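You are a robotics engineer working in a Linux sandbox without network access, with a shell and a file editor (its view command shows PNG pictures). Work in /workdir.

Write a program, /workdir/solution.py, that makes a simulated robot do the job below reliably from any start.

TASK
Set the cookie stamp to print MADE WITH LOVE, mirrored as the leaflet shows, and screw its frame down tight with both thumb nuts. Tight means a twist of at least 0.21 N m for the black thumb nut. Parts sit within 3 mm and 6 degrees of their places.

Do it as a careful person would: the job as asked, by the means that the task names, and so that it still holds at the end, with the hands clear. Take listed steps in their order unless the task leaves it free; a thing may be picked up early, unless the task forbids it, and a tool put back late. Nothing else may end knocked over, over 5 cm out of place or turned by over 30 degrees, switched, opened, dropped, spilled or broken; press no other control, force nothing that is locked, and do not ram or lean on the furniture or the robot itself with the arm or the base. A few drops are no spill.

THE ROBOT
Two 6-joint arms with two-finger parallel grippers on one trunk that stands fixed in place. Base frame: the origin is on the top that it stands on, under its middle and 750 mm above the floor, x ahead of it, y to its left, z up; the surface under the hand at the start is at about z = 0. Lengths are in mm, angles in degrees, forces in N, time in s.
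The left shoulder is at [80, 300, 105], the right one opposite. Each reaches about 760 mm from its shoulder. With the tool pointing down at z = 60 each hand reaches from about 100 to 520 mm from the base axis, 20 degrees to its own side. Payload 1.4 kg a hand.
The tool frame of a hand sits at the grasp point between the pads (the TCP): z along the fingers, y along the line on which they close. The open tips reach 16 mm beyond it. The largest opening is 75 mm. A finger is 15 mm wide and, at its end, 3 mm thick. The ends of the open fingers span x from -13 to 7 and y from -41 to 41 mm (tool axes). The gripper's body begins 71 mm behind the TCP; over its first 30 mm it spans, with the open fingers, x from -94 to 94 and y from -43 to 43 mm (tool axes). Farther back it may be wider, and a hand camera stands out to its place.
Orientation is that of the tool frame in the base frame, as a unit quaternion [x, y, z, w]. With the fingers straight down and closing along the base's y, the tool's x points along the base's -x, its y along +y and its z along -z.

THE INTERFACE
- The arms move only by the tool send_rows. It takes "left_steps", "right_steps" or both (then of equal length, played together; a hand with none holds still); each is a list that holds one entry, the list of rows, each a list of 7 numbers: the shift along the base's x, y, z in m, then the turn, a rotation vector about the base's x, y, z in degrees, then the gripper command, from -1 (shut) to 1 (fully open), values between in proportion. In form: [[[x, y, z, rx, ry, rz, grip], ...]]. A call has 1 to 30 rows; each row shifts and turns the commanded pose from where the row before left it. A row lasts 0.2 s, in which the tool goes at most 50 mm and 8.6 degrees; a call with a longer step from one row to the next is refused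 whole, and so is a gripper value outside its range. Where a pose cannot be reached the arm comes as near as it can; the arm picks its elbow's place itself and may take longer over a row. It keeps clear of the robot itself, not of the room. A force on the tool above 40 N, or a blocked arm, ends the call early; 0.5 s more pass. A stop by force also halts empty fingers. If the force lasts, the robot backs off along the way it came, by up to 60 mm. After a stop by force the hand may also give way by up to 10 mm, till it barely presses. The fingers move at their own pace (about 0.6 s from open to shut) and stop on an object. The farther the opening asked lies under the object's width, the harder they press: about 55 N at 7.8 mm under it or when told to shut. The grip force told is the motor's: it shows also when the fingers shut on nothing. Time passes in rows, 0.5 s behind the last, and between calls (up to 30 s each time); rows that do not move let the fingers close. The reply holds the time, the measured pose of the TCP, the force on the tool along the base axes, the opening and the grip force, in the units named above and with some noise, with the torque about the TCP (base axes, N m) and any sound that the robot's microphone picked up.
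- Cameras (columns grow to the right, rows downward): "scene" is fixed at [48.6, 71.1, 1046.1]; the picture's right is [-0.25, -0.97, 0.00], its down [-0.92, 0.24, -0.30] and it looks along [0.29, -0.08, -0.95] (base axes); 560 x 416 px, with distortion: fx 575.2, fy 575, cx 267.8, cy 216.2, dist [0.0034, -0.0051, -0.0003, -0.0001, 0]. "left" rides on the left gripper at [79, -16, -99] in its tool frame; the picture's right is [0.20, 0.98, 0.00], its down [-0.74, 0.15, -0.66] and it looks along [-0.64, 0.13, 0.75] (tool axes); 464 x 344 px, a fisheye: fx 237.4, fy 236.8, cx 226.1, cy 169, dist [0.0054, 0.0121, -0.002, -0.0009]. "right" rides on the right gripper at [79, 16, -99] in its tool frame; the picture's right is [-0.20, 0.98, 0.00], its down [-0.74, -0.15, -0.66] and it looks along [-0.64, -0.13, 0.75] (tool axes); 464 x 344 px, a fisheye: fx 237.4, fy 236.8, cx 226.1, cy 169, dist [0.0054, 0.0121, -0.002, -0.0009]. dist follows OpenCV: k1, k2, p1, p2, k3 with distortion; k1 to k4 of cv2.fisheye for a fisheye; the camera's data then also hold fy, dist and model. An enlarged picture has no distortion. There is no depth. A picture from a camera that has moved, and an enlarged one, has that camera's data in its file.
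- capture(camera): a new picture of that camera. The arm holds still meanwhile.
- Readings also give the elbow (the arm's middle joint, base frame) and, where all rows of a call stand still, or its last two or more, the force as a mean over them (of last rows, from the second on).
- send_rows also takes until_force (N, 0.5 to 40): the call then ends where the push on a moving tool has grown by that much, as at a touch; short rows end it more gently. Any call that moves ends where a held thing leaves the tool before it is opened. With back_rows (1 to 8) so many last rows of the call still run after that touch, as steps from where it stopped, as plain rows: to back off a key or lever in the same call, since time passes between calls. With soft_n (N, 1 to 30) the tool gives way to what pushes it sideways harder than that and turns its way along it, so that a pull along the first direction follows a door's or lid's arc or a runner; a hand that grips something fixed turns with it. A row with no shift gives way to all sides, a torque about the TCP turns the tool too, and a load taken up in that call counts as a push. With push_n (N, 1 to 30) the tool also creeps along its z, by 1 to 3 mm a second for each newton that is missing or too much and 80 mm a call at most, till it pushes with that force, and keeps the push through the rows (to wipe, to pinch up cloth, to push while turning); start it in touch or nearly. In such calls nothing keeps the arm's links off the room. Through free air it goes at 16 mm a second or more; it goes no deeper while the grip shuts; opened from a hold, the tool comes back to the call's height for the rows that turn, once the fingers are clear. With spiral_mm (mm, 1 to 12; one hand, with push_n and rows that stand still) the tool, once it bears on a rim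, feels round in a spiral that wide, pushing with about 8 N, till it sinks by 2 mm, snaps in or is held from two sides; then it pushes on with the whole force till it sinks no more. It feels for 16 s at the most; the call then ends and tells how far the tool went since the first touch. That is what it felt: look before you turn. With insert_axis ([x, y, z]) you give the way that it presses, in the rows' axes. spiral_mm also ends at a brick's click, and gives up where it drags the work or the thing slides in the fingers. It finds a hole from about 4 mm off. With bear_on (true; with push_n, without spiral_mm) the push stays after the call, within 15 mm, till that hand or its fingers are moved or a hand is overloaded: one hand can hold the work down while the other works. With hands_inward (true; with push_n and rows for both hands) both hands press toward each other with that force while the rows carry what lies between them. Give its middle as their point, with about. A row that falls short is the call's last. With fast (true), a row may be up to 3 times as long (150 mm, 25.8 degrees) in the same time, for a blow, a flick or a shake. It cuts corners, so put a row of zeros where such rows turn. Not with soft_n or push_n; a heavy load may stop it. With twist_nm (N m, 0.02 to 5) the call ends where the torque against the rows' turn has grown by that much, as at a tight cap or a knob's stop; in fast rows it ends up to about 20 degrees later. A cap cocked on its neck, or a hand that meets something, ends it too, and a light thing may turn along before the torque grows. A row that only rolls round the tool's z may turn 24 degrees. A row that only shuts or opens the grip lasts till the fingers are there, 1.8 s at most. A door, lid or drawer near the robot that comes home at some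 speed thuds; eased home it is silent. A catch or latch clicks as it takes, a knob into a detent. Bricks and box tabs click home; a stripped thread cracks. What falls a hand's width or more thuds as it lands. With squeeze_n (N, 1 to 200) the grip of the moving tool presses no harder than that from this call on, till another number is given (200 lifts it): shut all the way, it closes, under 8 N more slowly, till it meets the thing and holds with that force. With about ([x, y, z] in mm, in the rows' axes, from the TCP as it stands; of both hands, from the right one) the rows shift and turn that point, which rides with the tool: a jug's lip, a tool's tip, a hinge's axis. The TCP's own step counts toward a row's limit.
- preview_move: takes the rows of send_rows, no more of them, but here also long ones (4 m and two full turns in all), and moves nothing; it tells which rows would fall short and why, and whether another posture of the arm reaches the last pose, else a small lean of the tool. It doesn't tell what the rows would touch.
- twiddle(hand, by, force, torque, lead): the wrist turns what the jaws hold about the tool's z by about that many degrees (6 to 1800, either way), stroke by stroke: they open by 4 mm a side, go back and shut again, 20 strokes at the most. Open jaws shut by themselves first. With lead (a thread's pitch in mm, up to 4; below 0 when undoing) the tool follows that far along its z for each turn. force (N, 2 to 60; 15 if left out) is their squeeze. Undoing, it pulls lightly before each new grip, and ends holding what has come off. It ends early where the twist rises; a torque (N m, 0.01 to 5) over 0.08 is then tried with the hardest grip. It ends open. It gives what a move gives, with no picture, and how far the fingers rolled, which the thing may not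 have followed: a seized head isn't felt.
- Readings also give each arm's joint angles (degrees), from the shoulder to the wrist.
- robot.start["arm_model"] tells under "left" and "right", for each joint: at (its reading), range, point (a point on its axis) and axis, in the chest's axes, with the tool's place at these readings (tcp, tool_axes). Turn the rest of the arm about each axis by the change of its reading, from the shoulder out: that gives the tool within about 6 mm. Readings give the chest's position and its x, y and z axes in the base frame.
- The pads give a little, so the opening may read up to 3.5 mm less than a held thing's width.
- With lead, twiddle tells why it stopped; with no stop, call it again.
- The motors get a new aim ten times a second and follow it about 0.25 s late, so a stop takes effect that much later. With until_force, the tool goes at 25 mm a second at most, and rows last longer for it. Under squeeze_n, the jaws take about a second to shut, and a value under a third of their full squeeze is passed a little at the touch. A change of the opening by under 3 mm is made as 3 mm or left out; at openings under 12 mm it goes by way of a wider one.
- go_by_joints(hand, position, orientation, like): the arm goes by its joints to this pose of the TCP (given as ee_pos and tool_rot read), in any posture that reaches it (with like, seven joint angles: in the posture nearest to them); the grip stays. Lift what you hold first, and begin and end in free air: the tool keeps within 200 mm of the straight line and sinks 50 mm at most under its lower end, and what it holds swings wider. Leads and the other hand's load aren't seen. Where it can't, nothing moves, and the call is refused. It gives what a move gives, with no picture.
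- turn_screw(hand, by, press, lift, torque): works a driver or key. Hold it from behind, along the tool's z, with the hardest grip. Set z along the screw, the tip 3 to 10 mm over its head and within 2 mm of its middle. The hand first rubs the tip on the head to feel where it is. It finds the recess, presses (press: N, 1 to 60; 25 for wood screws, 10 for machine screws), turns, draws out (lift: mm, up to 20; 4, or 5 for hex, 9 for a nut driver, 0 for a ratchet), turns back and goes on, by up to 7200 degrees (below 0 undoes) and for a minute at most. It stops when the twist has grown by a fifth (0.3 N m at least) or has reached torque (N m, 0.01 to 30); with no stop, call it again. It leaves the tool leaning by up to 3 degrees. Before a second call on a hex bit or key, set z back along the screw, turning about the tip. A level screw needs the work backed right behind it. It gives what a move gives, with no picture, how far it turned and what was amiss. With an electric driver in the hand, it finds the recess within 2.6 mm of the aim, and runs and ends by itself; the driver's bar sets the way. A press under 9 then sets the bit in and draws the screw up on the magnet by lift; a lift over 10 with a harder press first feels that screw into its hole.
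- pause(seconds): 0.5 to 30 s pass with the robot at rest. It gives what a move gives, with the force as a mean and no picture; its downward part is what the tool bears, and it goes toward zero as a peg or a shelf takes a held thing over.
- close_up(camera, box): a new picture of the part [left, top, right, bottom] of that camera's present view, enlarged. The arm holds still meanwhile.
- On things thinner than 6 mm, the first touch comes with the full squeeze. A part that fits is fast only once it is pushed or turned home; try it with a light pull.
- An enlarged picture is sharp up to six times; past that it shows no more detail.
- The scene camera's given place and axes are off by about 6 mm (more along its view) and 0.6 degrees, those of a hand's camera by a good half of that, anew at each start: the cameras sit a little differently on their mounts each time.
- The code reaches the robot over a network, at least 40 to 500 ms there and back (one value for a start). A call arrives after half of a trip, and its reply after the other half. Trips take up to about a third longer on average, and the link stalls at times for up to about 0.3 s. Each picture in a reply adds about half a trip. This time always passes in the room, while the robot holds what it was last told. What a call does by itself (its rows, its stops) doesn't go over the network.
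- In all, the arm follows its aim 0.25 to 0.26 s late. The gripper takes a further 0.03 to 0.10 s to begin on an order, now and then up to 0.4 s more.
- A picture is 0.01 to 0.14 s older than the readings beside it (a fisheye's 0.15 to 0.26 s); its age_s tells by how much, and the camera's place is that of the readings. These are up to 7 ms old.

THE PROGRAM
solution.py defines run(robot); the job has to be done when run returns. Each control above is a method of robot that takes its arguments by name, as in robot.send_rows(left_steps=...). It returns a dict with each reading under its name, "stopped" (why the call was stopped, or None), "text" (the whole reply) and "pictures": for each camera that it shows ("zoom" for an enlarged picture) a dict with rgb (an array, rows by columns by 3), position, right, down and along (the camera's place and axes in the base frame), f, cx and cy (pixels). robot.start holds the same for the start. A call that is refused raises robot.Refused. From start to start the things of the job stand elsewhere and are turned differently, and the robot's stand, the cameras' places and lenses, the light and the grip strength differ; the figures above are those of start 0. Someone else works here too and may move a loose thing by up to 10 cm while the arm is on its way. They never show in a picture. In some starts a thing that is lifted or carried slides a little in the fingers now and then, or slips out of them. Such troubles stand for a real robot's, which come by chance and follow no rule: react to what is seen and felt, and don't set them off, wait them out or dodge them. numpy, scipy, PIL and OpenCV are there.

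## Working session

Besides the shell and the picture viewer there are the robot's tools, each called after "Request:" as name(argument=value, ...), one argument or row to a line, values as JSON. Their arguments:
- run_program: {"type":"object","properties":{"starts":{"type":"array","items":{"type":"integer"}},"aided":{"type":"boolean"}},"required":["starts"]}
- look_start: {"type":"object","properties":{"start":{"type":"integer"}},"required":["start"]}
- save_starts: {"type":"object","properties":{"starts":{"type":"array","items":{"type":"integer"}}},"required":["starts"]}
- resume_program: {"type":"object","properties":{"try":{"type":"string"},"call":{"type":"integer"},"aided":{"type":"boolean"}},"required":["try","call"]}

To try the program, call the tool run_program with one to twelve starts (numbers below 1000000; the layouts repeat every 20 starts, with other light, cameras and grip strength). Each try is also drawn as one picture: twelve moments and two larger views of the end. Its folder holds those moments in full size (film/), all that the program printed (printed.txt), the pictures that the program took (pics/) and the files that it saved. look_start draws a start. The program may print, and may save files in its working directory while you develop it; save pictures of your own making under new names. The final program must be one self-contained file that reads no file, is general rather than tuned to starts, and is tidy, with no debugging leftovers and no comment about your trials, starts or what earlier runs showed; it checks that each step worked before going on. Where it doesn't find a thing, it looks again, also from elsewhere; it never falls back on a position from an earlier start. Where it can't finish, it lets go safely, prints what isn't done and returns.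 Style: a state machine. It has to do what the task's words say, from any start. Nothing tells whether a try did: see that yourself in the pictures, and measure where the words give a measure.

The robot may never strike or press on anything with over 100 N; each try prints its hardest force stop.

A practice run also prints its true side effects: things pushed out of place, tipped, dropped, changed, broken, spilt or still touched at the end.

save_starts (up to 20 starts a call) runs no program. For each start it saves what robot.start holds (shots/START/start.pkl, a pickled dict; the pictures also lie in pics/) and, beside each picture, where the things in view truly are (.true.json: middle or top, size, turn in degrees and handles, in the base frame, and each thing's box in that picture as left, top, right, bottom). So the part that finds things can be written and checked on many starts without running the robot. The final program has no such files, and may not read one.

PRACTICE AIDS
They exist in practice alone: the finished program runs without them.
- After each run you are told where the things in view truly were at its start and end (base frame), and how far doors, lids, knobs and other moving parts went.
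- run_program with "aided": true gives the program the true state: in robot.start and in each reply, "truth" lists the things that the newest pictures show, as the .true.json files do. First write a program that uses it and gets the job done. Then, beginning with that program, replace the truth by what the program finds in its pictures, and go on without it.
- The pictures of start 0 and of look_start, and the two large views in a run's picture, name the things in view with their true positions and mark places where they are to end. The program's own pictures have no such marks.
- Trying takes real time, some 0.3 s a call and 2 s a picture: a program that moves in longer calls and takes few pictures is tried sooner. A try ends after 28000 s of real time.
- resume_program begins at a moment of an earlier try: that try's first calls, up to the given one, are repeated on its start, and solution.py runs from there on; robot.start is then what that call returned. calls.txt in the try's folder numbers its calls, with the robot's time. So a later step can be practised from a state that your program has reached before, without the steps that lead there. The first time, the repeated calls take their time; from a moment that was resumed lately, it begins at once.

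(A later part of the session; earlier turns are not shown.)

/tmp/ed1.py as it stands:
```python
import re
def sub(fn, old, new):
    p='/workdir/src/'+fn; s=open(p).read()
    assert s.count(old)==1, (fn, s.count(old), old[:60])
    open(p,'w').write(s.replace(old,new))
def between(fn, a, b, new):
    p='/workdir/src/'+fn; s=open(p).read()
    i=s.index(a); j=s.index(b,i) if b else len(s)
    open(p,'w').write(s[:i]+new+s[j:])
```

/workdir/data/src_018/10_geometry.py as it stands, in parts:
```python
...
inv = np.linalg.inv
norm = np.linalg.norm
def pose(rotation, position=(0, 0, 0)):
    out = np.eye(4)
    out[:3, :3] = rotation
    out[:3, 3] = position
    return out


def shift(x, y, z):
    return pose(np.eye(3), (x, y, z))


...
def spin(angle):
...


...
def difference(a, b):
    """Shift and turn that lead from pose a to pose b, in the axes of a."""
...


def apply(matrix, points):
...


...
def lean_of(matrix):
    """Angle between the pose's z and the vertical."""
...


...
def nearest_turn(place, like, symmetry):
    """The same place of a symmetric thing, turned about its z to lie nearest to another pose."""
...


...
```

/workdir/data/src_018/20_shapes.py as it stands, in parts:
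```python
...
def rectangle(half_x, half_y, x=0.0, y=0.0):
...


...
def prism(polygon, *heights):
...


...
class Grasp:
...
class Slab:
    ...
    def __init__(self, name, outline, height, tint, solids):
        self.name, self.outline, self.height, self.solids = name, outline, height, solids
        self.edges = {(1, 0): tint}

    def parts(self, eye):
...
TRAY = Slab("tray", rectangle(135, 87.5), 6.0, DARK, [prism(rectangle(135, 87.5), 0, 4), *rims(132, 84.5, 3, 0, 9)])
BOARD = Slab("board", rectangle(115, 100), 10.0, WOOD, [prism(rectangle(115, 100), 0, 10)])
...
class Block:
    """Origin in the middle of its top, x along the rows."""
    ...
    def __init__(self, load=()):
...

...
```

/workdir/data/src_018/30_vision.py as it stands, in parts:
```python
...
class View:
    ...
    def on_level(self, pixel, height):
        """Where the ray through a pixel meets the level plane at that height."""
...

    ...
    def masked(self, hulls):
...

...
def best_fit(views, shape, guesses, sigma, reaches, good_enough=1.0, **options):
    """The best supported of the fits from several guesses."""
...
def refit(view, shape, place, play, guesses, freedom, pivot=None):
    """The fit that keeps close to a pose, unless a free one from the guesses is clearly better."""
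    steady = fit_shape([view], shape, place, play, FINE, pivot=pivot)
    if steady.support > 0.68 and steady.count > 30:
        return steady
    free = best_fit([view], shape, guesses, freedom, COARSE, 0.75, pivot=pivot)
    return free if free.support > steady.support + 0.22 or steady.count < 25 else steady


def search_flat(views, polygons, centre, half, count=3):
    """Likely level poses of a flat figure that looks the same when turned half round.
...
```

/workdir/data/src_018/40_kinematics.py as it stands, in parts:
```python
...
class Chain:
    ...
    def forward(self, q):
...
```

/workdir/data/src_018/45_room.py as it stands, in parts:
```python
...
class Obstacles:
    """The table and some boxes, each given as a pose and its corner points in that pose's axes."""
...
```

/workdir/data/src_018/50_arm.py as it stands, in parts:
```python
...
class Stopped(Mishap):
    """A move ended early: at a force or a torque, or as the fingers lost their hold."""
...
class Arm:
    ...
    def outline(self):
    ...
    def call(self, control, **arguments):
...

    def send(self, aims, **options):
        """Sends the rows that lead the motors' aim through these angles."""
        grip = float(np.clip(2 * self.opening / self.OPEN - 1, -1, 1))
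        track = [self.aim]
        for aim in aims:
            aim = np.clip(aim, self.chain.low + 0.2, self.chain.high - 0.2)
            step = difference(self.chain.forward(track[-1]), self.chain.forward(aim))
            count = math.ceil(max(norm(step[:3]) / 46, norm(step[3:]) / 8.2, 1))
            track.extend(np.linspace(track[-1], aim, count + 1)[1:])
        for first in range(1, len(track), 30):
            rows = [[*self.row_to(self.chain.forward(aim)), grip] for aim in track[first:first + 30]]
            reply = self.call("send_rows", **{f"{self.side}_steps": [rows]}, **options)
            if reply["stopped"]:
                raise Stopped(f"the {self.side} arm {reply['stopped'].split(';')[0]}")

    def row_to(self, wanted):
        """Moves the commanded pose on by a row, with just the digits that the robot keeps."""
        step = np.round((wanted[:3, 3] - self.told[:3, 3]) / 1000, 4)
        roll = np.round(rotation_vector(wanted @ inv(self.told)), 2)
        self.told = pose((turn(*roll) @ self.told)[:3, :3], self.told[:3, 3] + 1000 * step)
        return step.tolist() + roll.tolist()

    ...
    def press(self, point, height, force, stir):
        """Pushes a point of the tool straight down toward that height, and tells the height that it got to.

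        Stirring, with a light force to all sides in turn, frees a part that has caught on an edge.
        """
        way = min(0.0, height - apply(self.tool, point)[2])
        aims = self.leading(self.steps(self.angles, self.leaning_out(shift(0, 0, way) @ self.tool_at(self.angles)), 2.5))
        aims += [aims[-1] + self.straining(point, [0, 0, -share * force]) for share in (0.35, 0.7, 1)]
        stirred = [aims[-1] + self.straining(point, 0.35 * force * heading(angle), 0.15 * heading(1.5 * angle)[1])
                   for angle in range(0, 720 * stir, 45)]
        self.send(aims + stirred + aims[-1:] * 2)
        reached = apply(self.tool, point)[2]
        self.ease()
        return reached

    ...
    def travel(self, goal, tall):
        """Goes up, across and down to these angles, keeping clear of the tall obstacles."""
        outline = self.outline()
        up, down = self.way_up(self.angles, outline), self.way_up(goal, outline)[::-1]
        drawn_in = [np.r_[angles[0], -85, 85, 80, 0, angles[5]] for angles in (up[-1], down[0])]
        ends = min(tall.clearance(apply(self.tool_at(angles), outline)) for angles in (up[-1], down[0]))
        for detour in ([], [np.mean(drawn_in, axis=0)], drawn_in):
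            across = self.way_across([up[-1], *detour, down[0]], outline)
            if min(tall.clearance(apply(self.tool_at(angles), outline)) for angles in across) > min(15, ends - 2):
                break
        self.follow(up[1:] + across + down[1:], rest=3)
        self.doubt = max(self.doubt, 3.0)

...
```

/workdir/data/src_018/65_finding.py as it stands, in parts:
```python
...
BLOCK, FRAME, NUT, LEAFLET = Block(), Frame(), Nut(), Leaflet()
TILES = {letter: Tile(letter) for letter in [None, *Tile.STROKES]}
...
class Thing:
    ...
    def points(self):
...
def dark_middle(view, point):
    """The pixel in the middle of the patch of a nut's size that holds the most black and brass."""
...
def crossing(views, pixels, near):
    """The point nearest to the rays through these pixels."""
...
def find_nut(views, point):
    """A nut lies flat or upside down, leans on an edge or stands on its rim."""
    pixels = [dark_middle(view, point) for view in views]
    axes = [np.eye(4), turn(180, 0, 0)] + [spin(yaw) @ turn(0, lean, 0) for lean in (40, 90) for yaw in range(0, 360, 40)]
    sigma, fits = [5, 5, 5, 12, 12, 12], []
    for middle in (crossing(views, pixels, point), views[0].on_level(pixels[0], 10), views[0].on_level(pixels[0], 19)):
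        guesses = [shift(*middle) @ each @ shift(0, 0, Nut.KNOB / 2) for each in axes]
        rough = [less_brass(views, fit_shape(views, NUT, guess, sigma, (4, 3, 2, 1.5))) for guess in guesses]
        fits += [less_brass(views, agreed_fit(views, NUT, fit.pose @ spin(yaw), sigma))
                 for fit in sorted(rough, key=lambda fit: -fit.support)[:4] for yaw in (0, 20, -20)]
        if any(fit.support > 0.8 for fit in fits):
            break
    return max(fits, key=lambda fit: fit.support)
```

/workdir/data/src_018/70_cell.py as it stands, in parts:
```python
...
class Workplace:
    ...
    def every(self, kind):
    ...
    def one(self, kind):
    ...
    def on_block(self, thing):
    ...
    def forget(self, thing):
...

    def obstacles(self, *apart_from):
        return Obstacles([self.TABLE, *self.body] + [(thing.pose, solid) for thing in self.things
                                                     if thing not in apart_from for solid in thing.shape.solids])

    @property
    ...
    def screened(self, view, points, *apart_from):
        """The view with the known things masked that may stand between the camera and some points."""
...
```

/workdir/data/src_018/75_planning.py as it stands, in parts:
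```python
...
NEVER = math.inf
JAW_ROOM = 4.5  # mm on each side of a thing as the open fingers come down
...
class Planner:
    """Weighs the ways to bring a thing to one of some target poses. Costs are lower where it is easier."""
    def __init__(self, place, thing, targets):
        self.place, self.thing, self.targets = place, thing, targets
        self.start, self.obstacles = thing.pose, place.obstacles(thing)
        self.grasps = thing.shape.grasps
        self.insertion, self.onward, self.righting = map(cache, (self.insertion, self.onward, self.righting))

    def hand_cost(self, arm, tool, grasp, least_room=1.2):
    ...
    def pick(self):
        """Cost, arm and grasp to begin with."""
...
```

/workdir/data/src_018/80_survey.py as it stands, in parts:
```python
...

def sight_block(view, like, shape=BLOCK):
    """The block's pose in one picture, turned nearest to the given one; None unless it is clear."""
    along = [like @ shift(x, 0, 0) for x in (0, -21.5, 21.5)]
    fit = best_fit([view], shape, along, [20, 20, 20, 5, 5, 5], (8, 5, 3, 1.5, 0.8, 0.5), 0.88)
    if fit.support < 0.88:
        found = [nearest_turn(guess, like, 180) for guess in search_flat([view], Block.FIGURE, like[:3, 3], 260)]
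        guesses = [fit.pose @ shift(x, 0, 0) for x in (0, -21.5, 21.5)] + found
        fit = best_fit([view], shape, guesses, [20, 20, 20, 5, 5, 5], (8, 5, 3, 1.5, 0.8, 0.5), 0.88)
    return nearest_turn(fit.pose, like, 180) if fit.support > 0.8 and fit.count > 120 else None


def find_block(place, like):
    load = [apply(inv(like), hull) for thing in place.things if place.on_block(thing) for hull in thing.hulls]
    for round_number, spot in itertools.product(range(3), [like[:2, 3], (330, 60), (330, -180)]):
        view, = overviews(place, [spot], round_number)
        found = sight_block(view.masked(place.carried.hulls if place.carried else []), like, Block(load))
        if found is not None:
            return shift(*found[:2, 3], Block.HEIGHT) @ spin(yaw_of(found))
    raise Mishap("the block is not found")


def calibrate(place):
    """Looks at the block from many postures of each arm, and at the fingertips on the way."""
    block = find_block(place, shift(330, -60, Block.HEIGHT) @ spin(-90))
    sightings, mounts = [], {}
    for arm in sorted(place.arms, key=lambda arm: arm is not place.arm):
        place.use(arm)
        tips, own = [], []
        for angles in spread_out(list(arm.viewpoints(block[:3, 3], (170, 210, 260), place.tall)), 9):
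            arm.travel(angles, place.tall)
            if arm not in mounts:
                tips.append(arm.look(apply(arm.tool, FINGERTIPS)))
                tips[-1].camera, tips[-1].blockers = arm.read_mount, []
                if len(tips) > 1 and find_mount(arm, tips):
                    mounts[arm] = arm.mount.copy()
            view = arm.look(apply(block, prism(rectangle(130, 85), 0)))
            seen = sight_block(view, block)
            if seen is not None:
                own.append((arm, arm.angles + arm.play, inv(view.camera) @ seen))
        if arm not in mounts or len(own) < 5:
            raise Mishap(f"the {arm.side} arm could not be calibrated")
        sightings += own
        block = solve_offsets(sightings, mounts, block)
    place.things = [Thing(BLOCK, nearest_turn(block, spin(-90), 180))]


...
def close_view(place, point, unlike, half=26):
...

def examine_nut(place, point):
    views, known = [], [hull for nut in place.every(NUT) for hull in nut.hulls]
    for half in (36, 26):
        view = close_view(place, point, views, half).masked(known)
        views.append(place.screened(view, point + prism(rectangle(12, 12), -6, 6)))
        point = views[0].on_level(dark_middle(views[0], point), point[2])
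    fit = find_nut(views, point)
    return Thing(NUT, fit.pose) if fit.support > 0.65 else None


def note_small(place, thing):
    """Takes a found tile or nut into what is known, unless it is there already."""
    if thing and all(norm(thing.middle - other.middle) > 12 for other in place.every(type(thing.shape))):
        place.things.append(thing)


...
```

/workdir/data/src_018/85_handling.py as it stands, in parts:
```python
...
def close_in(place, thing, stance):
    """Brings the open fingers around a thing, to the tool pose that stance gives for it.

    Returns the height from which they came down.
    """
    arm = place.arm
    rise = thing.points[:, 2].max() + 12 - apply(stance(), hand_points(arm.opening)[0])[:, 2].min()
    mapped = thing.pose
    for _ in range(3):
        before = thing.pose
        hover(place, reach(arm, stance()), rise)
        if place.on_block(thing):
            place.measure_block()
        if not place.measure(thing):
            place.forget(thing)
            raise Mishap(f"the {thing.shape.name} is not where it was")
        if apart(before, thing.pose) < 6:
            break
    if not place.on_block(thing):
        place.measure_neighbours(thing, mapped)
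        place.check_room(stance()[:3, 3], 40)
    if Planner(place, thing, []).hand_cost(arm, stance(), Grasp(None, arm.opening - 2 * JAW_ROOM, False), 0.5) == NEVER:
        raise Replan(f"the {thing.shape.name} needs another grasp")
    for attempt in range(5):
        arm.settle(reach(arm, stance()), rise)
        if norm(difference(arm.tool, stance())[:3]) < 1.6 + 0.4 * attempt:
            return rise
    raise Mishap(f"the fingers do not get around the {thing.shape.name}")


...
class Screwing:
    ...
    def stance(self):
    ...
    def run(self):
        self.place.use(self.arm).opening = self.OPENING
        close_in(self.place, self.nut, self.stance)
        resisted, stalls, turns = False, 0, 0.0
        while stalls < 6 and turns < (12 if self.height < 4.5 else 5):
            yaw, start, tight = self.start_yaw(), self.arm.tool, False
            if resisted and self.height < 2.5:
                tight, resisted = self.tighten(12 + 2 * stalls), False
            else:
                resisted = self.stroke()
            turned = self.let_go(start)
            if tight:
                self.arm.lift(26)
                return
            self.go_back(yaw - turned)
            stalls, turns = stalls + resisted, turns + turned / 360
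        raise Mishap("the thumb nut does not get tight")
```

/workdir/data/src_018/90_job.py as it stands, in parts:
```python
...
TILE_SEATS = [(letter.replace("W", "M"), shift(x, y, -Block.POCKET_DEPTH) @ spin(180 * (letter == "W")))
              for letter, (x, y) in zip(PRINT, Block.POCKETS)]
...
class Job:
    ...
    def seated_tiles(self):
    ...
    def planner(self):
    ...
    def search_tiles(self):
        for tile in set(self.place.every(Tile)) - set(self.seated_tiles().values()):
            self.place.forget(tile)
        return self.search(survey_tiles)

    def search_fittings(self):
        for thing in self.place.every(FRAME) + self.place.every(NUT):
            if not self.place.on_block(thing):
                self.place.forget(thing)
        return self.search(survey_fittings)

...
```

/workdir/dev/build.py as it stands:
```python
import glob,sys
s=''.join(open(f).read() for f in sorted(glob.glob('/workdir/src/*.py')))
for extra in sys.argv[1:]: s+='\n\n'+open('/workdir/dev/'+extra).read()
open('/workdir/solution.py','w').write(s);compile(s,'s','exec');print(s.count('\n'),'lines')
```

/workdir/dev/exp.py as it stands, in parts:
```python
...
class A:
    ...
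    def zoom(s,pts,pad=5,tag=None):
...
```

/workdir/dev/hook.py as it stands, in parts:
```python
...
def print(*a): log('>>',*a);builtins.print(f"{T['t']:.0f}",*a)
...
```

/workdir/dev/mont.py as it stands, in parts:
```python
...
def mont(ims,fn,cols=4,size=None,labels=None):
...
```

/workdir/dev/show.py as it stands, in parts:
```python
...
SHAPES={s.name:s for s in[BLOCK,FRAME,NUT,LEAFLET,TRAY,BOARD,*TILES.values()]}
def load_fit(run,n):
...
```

```bash
cd /workdir && python - <<'EOF'
exec(open('/tmp/ed1.py').read())
# grounded planning
sub('20_shapes.py',"        self.edges = {(1, 0): tint}\n","        self.edges, self.floor = {(1, 0): tint}, solids[0][:, 2].max()\n")
sub('70_cell.py','''    def obstacles(self, *apart_from):
        return Obstacles([self.TABLE, *self.body] + [(thing.pose, solid) for thing in self.things
                                                     if thing not in apart_from for solid in thing.shape.solids])
''','''    def grounded(self, thing):
        """The pose of a loose part with its height, which the arms misjudge, put right by what it lies on."""
        if not isinstance(thing.shape, (Tile, Frame, Nut)) or thing is self.carried or self.on_block(thing):
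            return thing.pose
        floors = [0.0]
        for slab in self.every(Slab):
            inside = (slab.shape.outline[2] - np.abs(apply(inv(slab.pose), thing.middle)[:2])).min()
            if inside > -15:
                floors = [slab.shape.floor] + (floors if inside < 15 else [])
        error = min(np.array(floors) - thing.points[:, 2].min(), key=abs)
        return shift(0, 0, max(error, -8)) @ thing.pose

    def obstacles(self, apart_from):
        others = [(self.grounded(thing), thing.shape.solids) for thing in self.things if thing is not apart_from]
        return Obstacles([self.TABLE, *self.body] + [(place, solid) for place, solids in others for solid in solids])
''')
sub('75_planning.py',"self.start, self.obstacles = thing.pose, place.obstacles(thing)","self.start, self.obstacles = place.grounded(thing), place.obstacles(thing)")
sub('85_handling.py',"""    if Planner(place, thing, []).hand_cost(arm, stance(), Grasp(None, arm.opening - 2 * JAW_ROOM, False), 0.5) == NEVER:
""","""    planner, jaws = Planner(place, thing, []), Grasp(None, arm.opening - 2 * JAW_ROOM, False)
    if planner.hand_cost(arm, planner.start @ inv(thing.pose) @ stance(), jaws, 0.5) == NEVER:
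""")
# calibration
between('80_survey.py','def sight_block','def find_block','''def block_guesses(view, like):
    yield like
    for height in (0, 20, -20):
        for guess in search_flat([view], Block.FIGURE, like[:3, 3] + [0, 0, height], 260):
            yield nearest_turn(guess, like, 180)


def sight_block(view, like, shape=BLOCK):
    """The block's pose in one picture, turned nearest to the given one; None unless it is clear."""
    guesses = (guess @ shift(x, 0, 0) for guess in block_guesses(view, like) for x in (0, -21.5, 21.5))
    fit = best_fit([view], shape, guesses, [20, 20, 20, 5, 5, 5], (8, 5, 3, 1.5, 0.8, 0.5), 0.88)
    return nearest_turn(fit.pose, like, 180) if fit.support > 0.8 and fit.count > 120 else None


''')
sub('80_survey.py',"""            if seen is not None:
                own.append((arm, arm.angles + arm.play, inv(view.camera) @ seen))
""","""            if seen is not None:
                own.append((arm, arm.angles + arm.play, inv(view.camera) @ seen))
                block = seen
""")
# rows
between('50_arm.py','    def send(self, aims','    def row_to','''    def send(self, aims, **options):
        """Sends the rows that lead the motors' aim through these angles."""
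        grip = float(np.clip(2 * self.opening / self.OPEN - 1, -1, 1))
        while aims := self.in_short_steps(aims):
            rows = [[*self.row_to(self.chain.forward(aim)), grip] for aim in aims[:30]]
            reply = self.call("send_rows", **{f"{self.side}_steps": [rows]}, **options)
            if reply["stopped"]:
                raise Stopped(f"the {self.side} arm {reply['stopped'].split(';')[0]}")
            aims = aims[30:]

    def in_short_steps(self, aims):
        track = [self.aim]
        for aim in aims:
            aim = np.clip(aim, self.chain.low + 0.2, self.chain.high - 0.2)
            step = difference(self.chain.forward(track[-1]), self.chain.forward(aim))
            count = math.ceil(max(norm(step[:3]) / 46, norm(step[3:]) / 8.2, 1))
            track.extend(np.linspace(track[-1], aim, count + 1)[1:])
        return track[1:]

''')
sub('50_arm.py',"> min(15, ends - 2)","> min(28, ends - 2)")
sub('50_arm.py',"way = min(0.0, height - apply(self.tool, point)[2])","way = np.clip(height - apply(self.tool, point)[2], -8, 0)")
# refit
sub('30_vision.py',"""    return free if free.support > steady.support + 0.22 or steady.count < 25 else steady
""","""    if free.support > steady.support + 0.22 or steady.count < 25:
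        return free
    if norm((free.pose - steady.pose)[:3, 3]) < 5:
        steady.support = max(steady.support, free.support)
    return steady
""")
# nuts
between('80_survey.py','def examine_nut','def note_small','''def examine_nut(place, point):
    views, known, middle = [], [hull for nut in place.every(NUT) for hull in nut.hulls], point
    for half in (36, 26):
        view = close_view(place, middle, views, half).masked(known)
        views.append(place.screened(view, middle + prism(rectangle(12, 12), -6, 6), place.block))
        middle = views[0].on_level(dark_middle(views[0], point), point[2])
    fit = find_nut(views, point)
    return Thing(NUT, fit.pose) if fit.support > 0.65 else None


''')
sub('65_finding.py',"for middle in (crossing(views, pixels, point), views[0].on_level(pixels[0], 10), views[0].on_level(pixels[0], 19)):",
"for middle in (crossing(views, pixels, point), *(views[0].on_level(pixels[0], height) for height in (10, 19)), point):")
sub('85_handling.py',"""        resisted, stalls, turns = False, 0, 0.0
        while stalls < 6 and turns < (12 if self.height < 4.5 else 5):""","""        resisted, stalls, turns, lowest = False, 0, 0.0, self.height
        while stalls < 6 and turns < (12 if lowest < 4.5 else 5):""")
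sub('85_handling.py',"if resisted and self.height < 2.5:","if resisted and lowest < 2.5:")
sub('85_handling.py',"stalls, turns = stalls + resisted, turns + turned / 360","stalls, turns, lowest = stalls + resisted, turns + turned / 360, min(lowest, self.height)")
EOF
grep -n "obstacles(" src/*.py dev/t_plan.py; cat > dev/state.py <<'EOF'
import sys; sys.path.insert(0,'/workdir/dev')
from show import *
def load_state(fn):
    d=pickle.load(open(fn,'rb'));job=Job.__new__(Job)
    class R0: start=pickle.load(open('/workdir/shots/0/start.pkl','rb'))
    job.__init__(R0);p=job.place
    for a,s,c in zip(p.arms,d['arms'],d['chains']): a.__dict__.update(s);a.chain.__dict__.update(c)
    p.arm=p.arms[d['arm']];p.things=[Thing(SHAPES[n],P) for n,P in d['things']];return job
EOF
cat > dev/t_state.py <<'EOF'
from state import *
for fn,letter in [('018_start13/state_388','V'),('018_start13/state_461','V'),('018_start14/state_432',None),('018_start14/state_471',None),('018_start14/state_553',None)]:
    job=load_state(f'/workdir/runs/{fn}.pkl');p=job.place;t=p.every(TILES[letter])[0]
    job.errand=(t,[s for l,s in TILE_SEATS if l==letter]);pl=job.planner();r=pl.pick()
    print(fn,t.pose[:3,3],pl.start[:3,3],r[0],r[1] and r[1].side,r[2] and r[2].width,p.one(LEAFLET).pose[:3,3])
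for n in (17,21,25,29):
    views,shape,P,a,k=load_fit('018_start14',n);t=time.time()
    like=shift(255,-112,28)@spin(-18.4);s=sight_block(views[0],like);print(n,None if s is None else s[:3,3],time.time()-t)
views,*_=load_fit('018_start4',271)
for v in views: v.blockers=v.blockers[:9]
f=find_nut(views,np.array([366.,-198,40]));print(f.support,f.pose[:3,3],lean_of(f.pose))
EOF
cd dev && python t_state.py
```

```text
src/70_cell.py:60:    def obstacles(self, apart_from):
src/75_planning.py:31:        self.start, self.obstacles = place.grounded(thing), place.obstacles(thing)
018_start13/state_388 [453.48 174.76  -5.29] [453.48 174.76   0.08] 46.63405840832622 left 13.7 [482.64 -50.34   0.43]
018_start13/state_461 [452.72 174.32  -4.45] [452.72 174.32   0.14] 52.25760284087082 left 13.7 [482.64 -50.34   0.43]
018_start14/state_432 [440.88 312.25   5.14] [440.88 312.25  10.81] 367.65984256356745 left 17.8 [472.74 169.24   0.35]
018_start14/state_471 [441.55 313.43   1.76] [441.55 313.43   9.98] 361.7027667263344 left 17.8 [472.74 169.24   0.35]
018_start14/state_553 [442.13 312.18   5.99] [442.13 312.18  10.86] 367.9526916158211 left 17.8 [472.74 169.24   0.35]
17 None 2.8336730003356934
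21 None 2.7862720489501953
25 [ 247.01 -135.19   48.31] 1.6471829414367676
29 [ 250.28 -129.86   62.96] 1.7825706005096436
0.8925088707476241 [ 367.2  -200.88   46.5 ] 1.200997335029966
```

View /workdir/runs/018_start38/film.png

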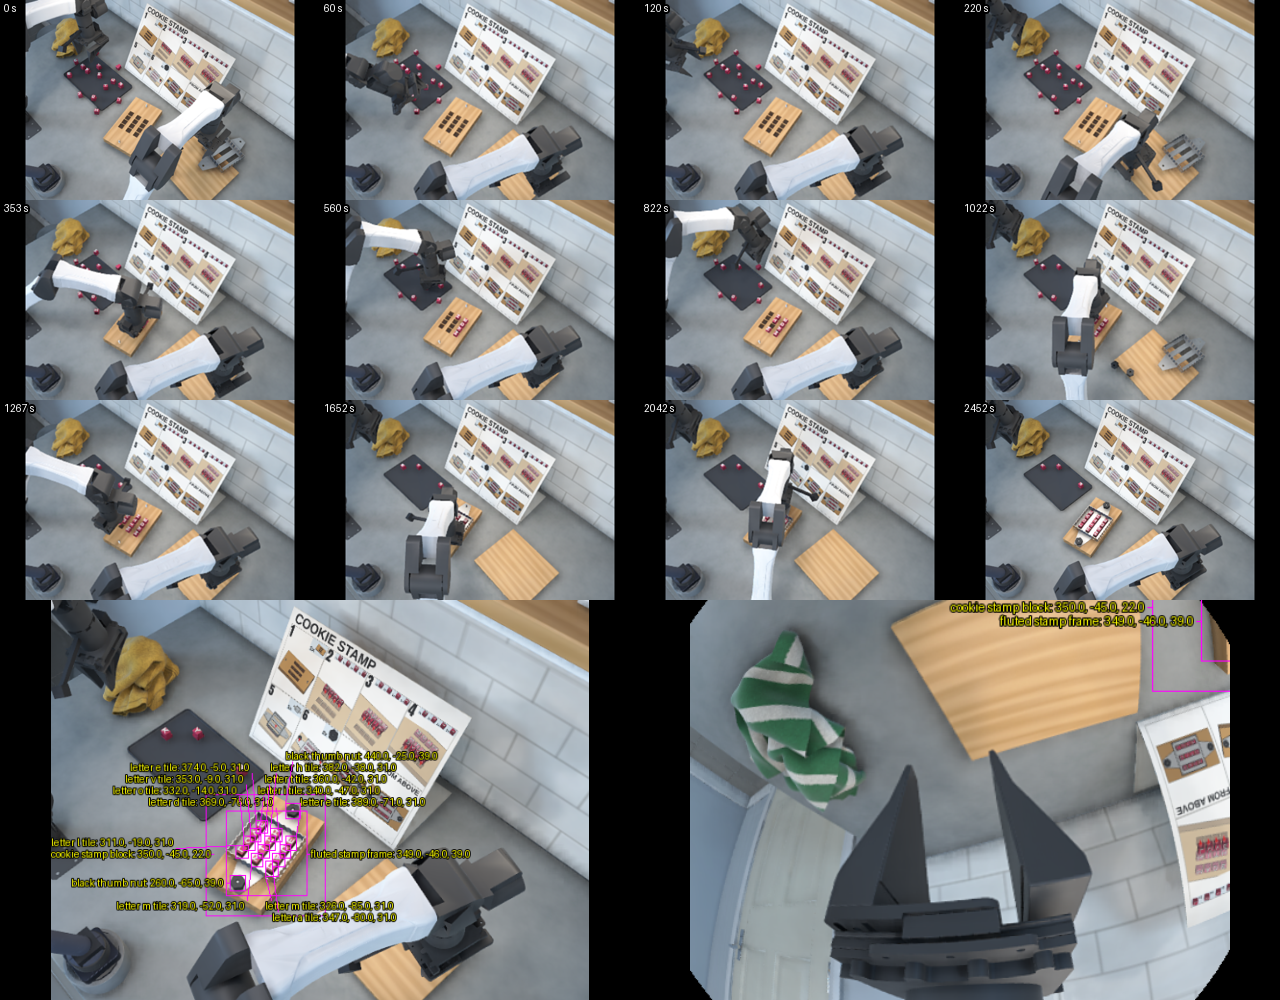

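```bash
cd /workdir; ls runs/018_start38 runs/018_start38/film
```

```text
runs/018_start38:
calls.txt
film
film.png
fits
log.txt
pics
printed.txt
solution.py
state_1019.pkl
state_102.pkl
state_129.pkl
state_160.pkl
state_184.pkl
state_208.pkl
state_238.pkl
state_261.pkl
state_293.pkl
state_333.pkl
state_360.pkl
state_384.pkl
state_407.pkl
state_428.pkl
state_460.pkl
state_485.pkl
state_510.pkl
state_540.pkl
state_562.pkl
state_579.pkl
state_603.pkl
state_607.pkl
state_627.pkl
state_655.pkl
state_763.pkl
state_785.pkl
state_850.pkl
state_947.pkl
state_990.pkl
trace.pkl

runs/018_start38/film:
00_0s.png
01_60s.png
02_120s.png
03_220s.png
04_353s.png
05_560s.png
06_822s.png
07_1022s.png
08_1267s.png
09_1652s.png
10_2042s.png
11_2452s.png
```

```bash
cd /workdir && ls runs/002_start0/pics runs/003_start0/pics | head -50; ls view | head -40
```

```text
runs/002_start0/pics:
000_left.json
000_left.png
000_right.json
000_right.png
000_scene.json
000_scene.png
001_zoom.json
001_zoom.png
002_zoom.json
002_zoom.png
003_zoom.json
003_zoom.png
004_zoom.json
004_zoom.png
005_zoom.json
005_zoom.png
006_zoom.json
006_zoom.png
007_zoom.json
007_zoom.png
008_zoom.json
008_zoom.png
009_zoom.json
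009_zoom.png
010_zoom.json
010_zoom.png
011_zoom.json
011_zoom.png
012_zoom.json
012_zoom.png

runs/003_start0/pics:
000_left.json
000_left.png
000_right.json
000_right.png
000_scene.json
000_scene.png
a.png
b.png
m0.png
m1.png
m2.png
m3.png
s0.png
z.png
z2.png
```

```bash
cd /workdir && python - <<'EOF'
import sys;sys.path.insert(0,'dev')
from mont import mont
import cv2,glob
fs=sorted(glob.glob('runs/002_start0/pics/*zoom.png'))
mont([cv2.imread(f)[...,::-1].copy() for f in fs],'a.png',cols=4,size=420,labels=[f[-12:-9] for f in fs])
EOF
```

```text
(no output)
```

View /workdir/view/a.png

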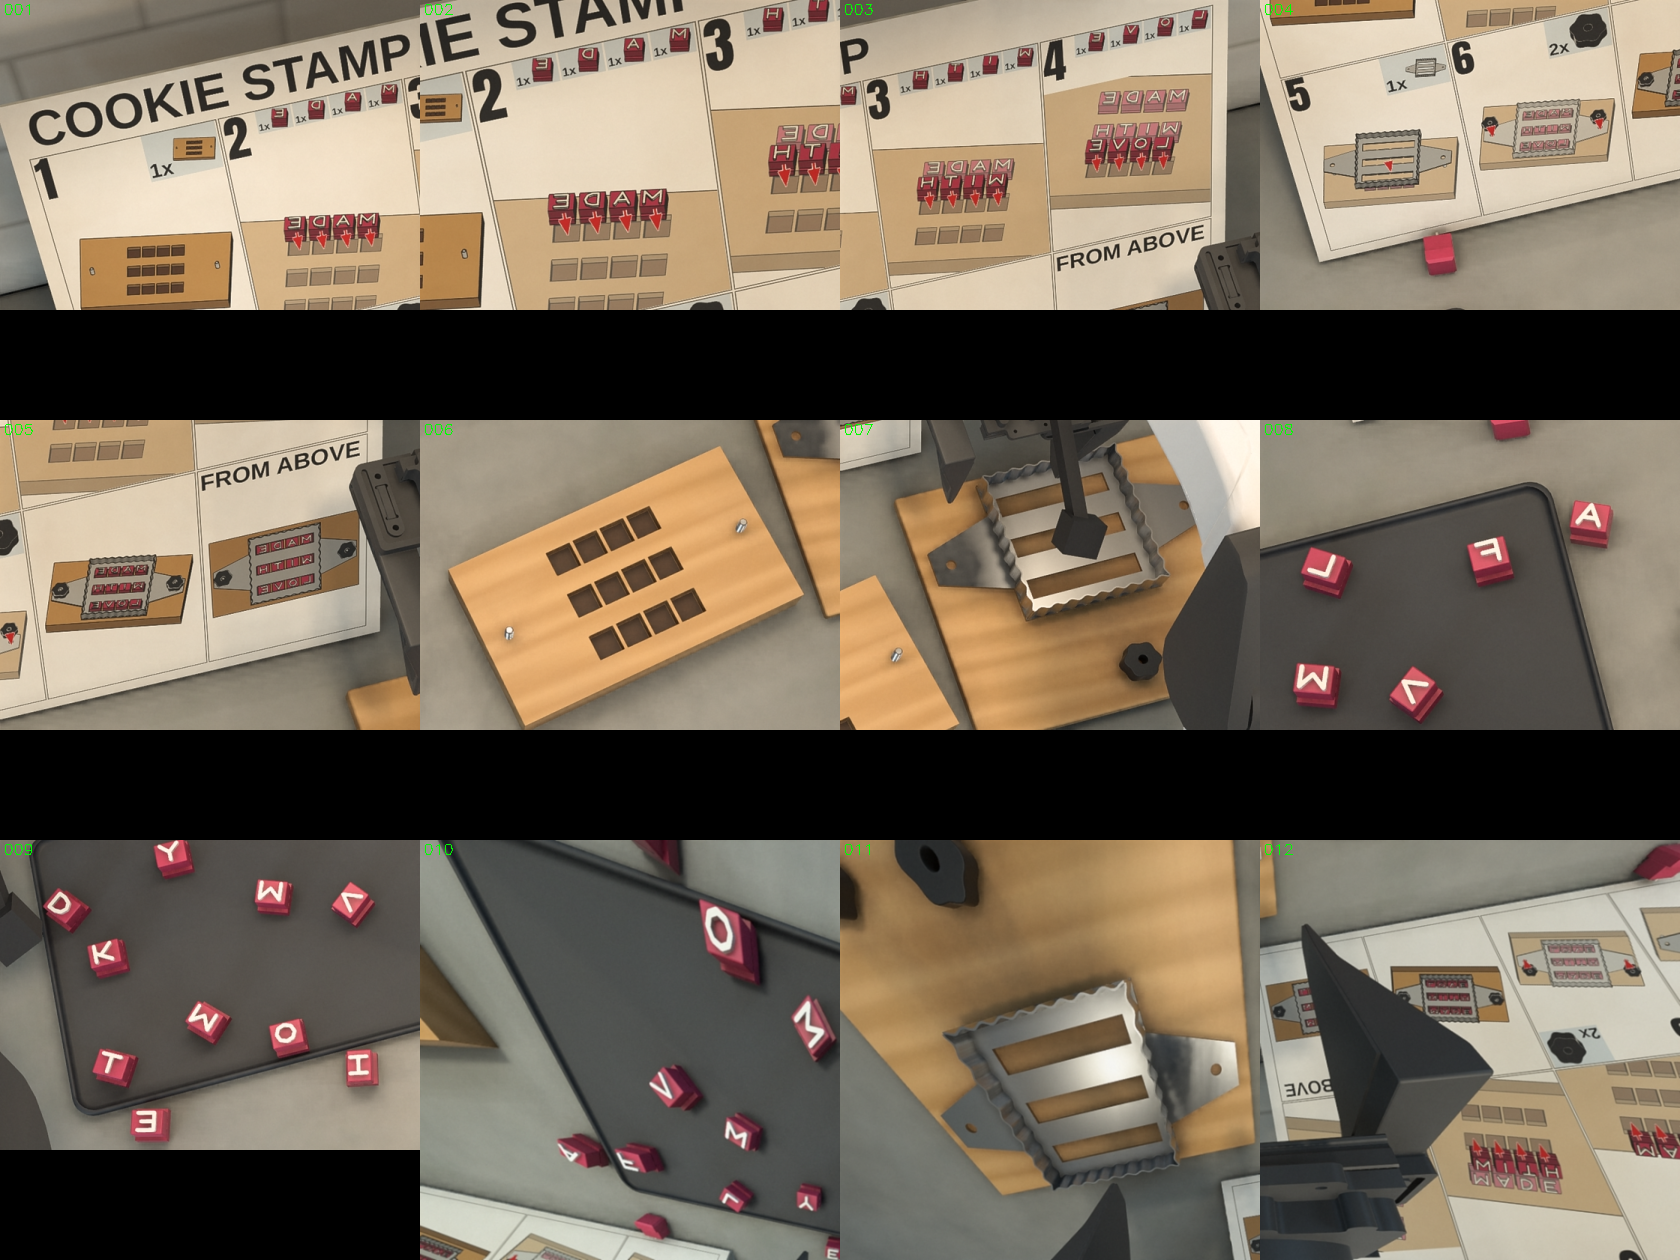

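```bash
cd /workdir && python - <<'EOF'
exec(open('/tmp/ed1.py').read())
sub('90_job.py','''        for tile in set(self.place.every(Tile)) - set(self.seated_tiles().values()):
            self.place.forget(tile)
''','''        loose = set(self.place.every(Tile)) - set(self.seated_tiles().values())
        for thing in [*loose, self.place.one(TRAY), self.place.one(LEAFLET)]:
            self.place.forget(thing)
''')
sub('90_job.py',"for thing in self.place.every(FRAME) + self.place.every(NUT):","for thing in self.place.every(BOARD) + self.place.every(FRAME) + self.place.every(NUT):")
EOF
python dev/build.py hook.py; rm -rf data/src_019; cp -r src data/src_019; rm -rf runs/016_start*/pics
```

```text
2318 lines
```

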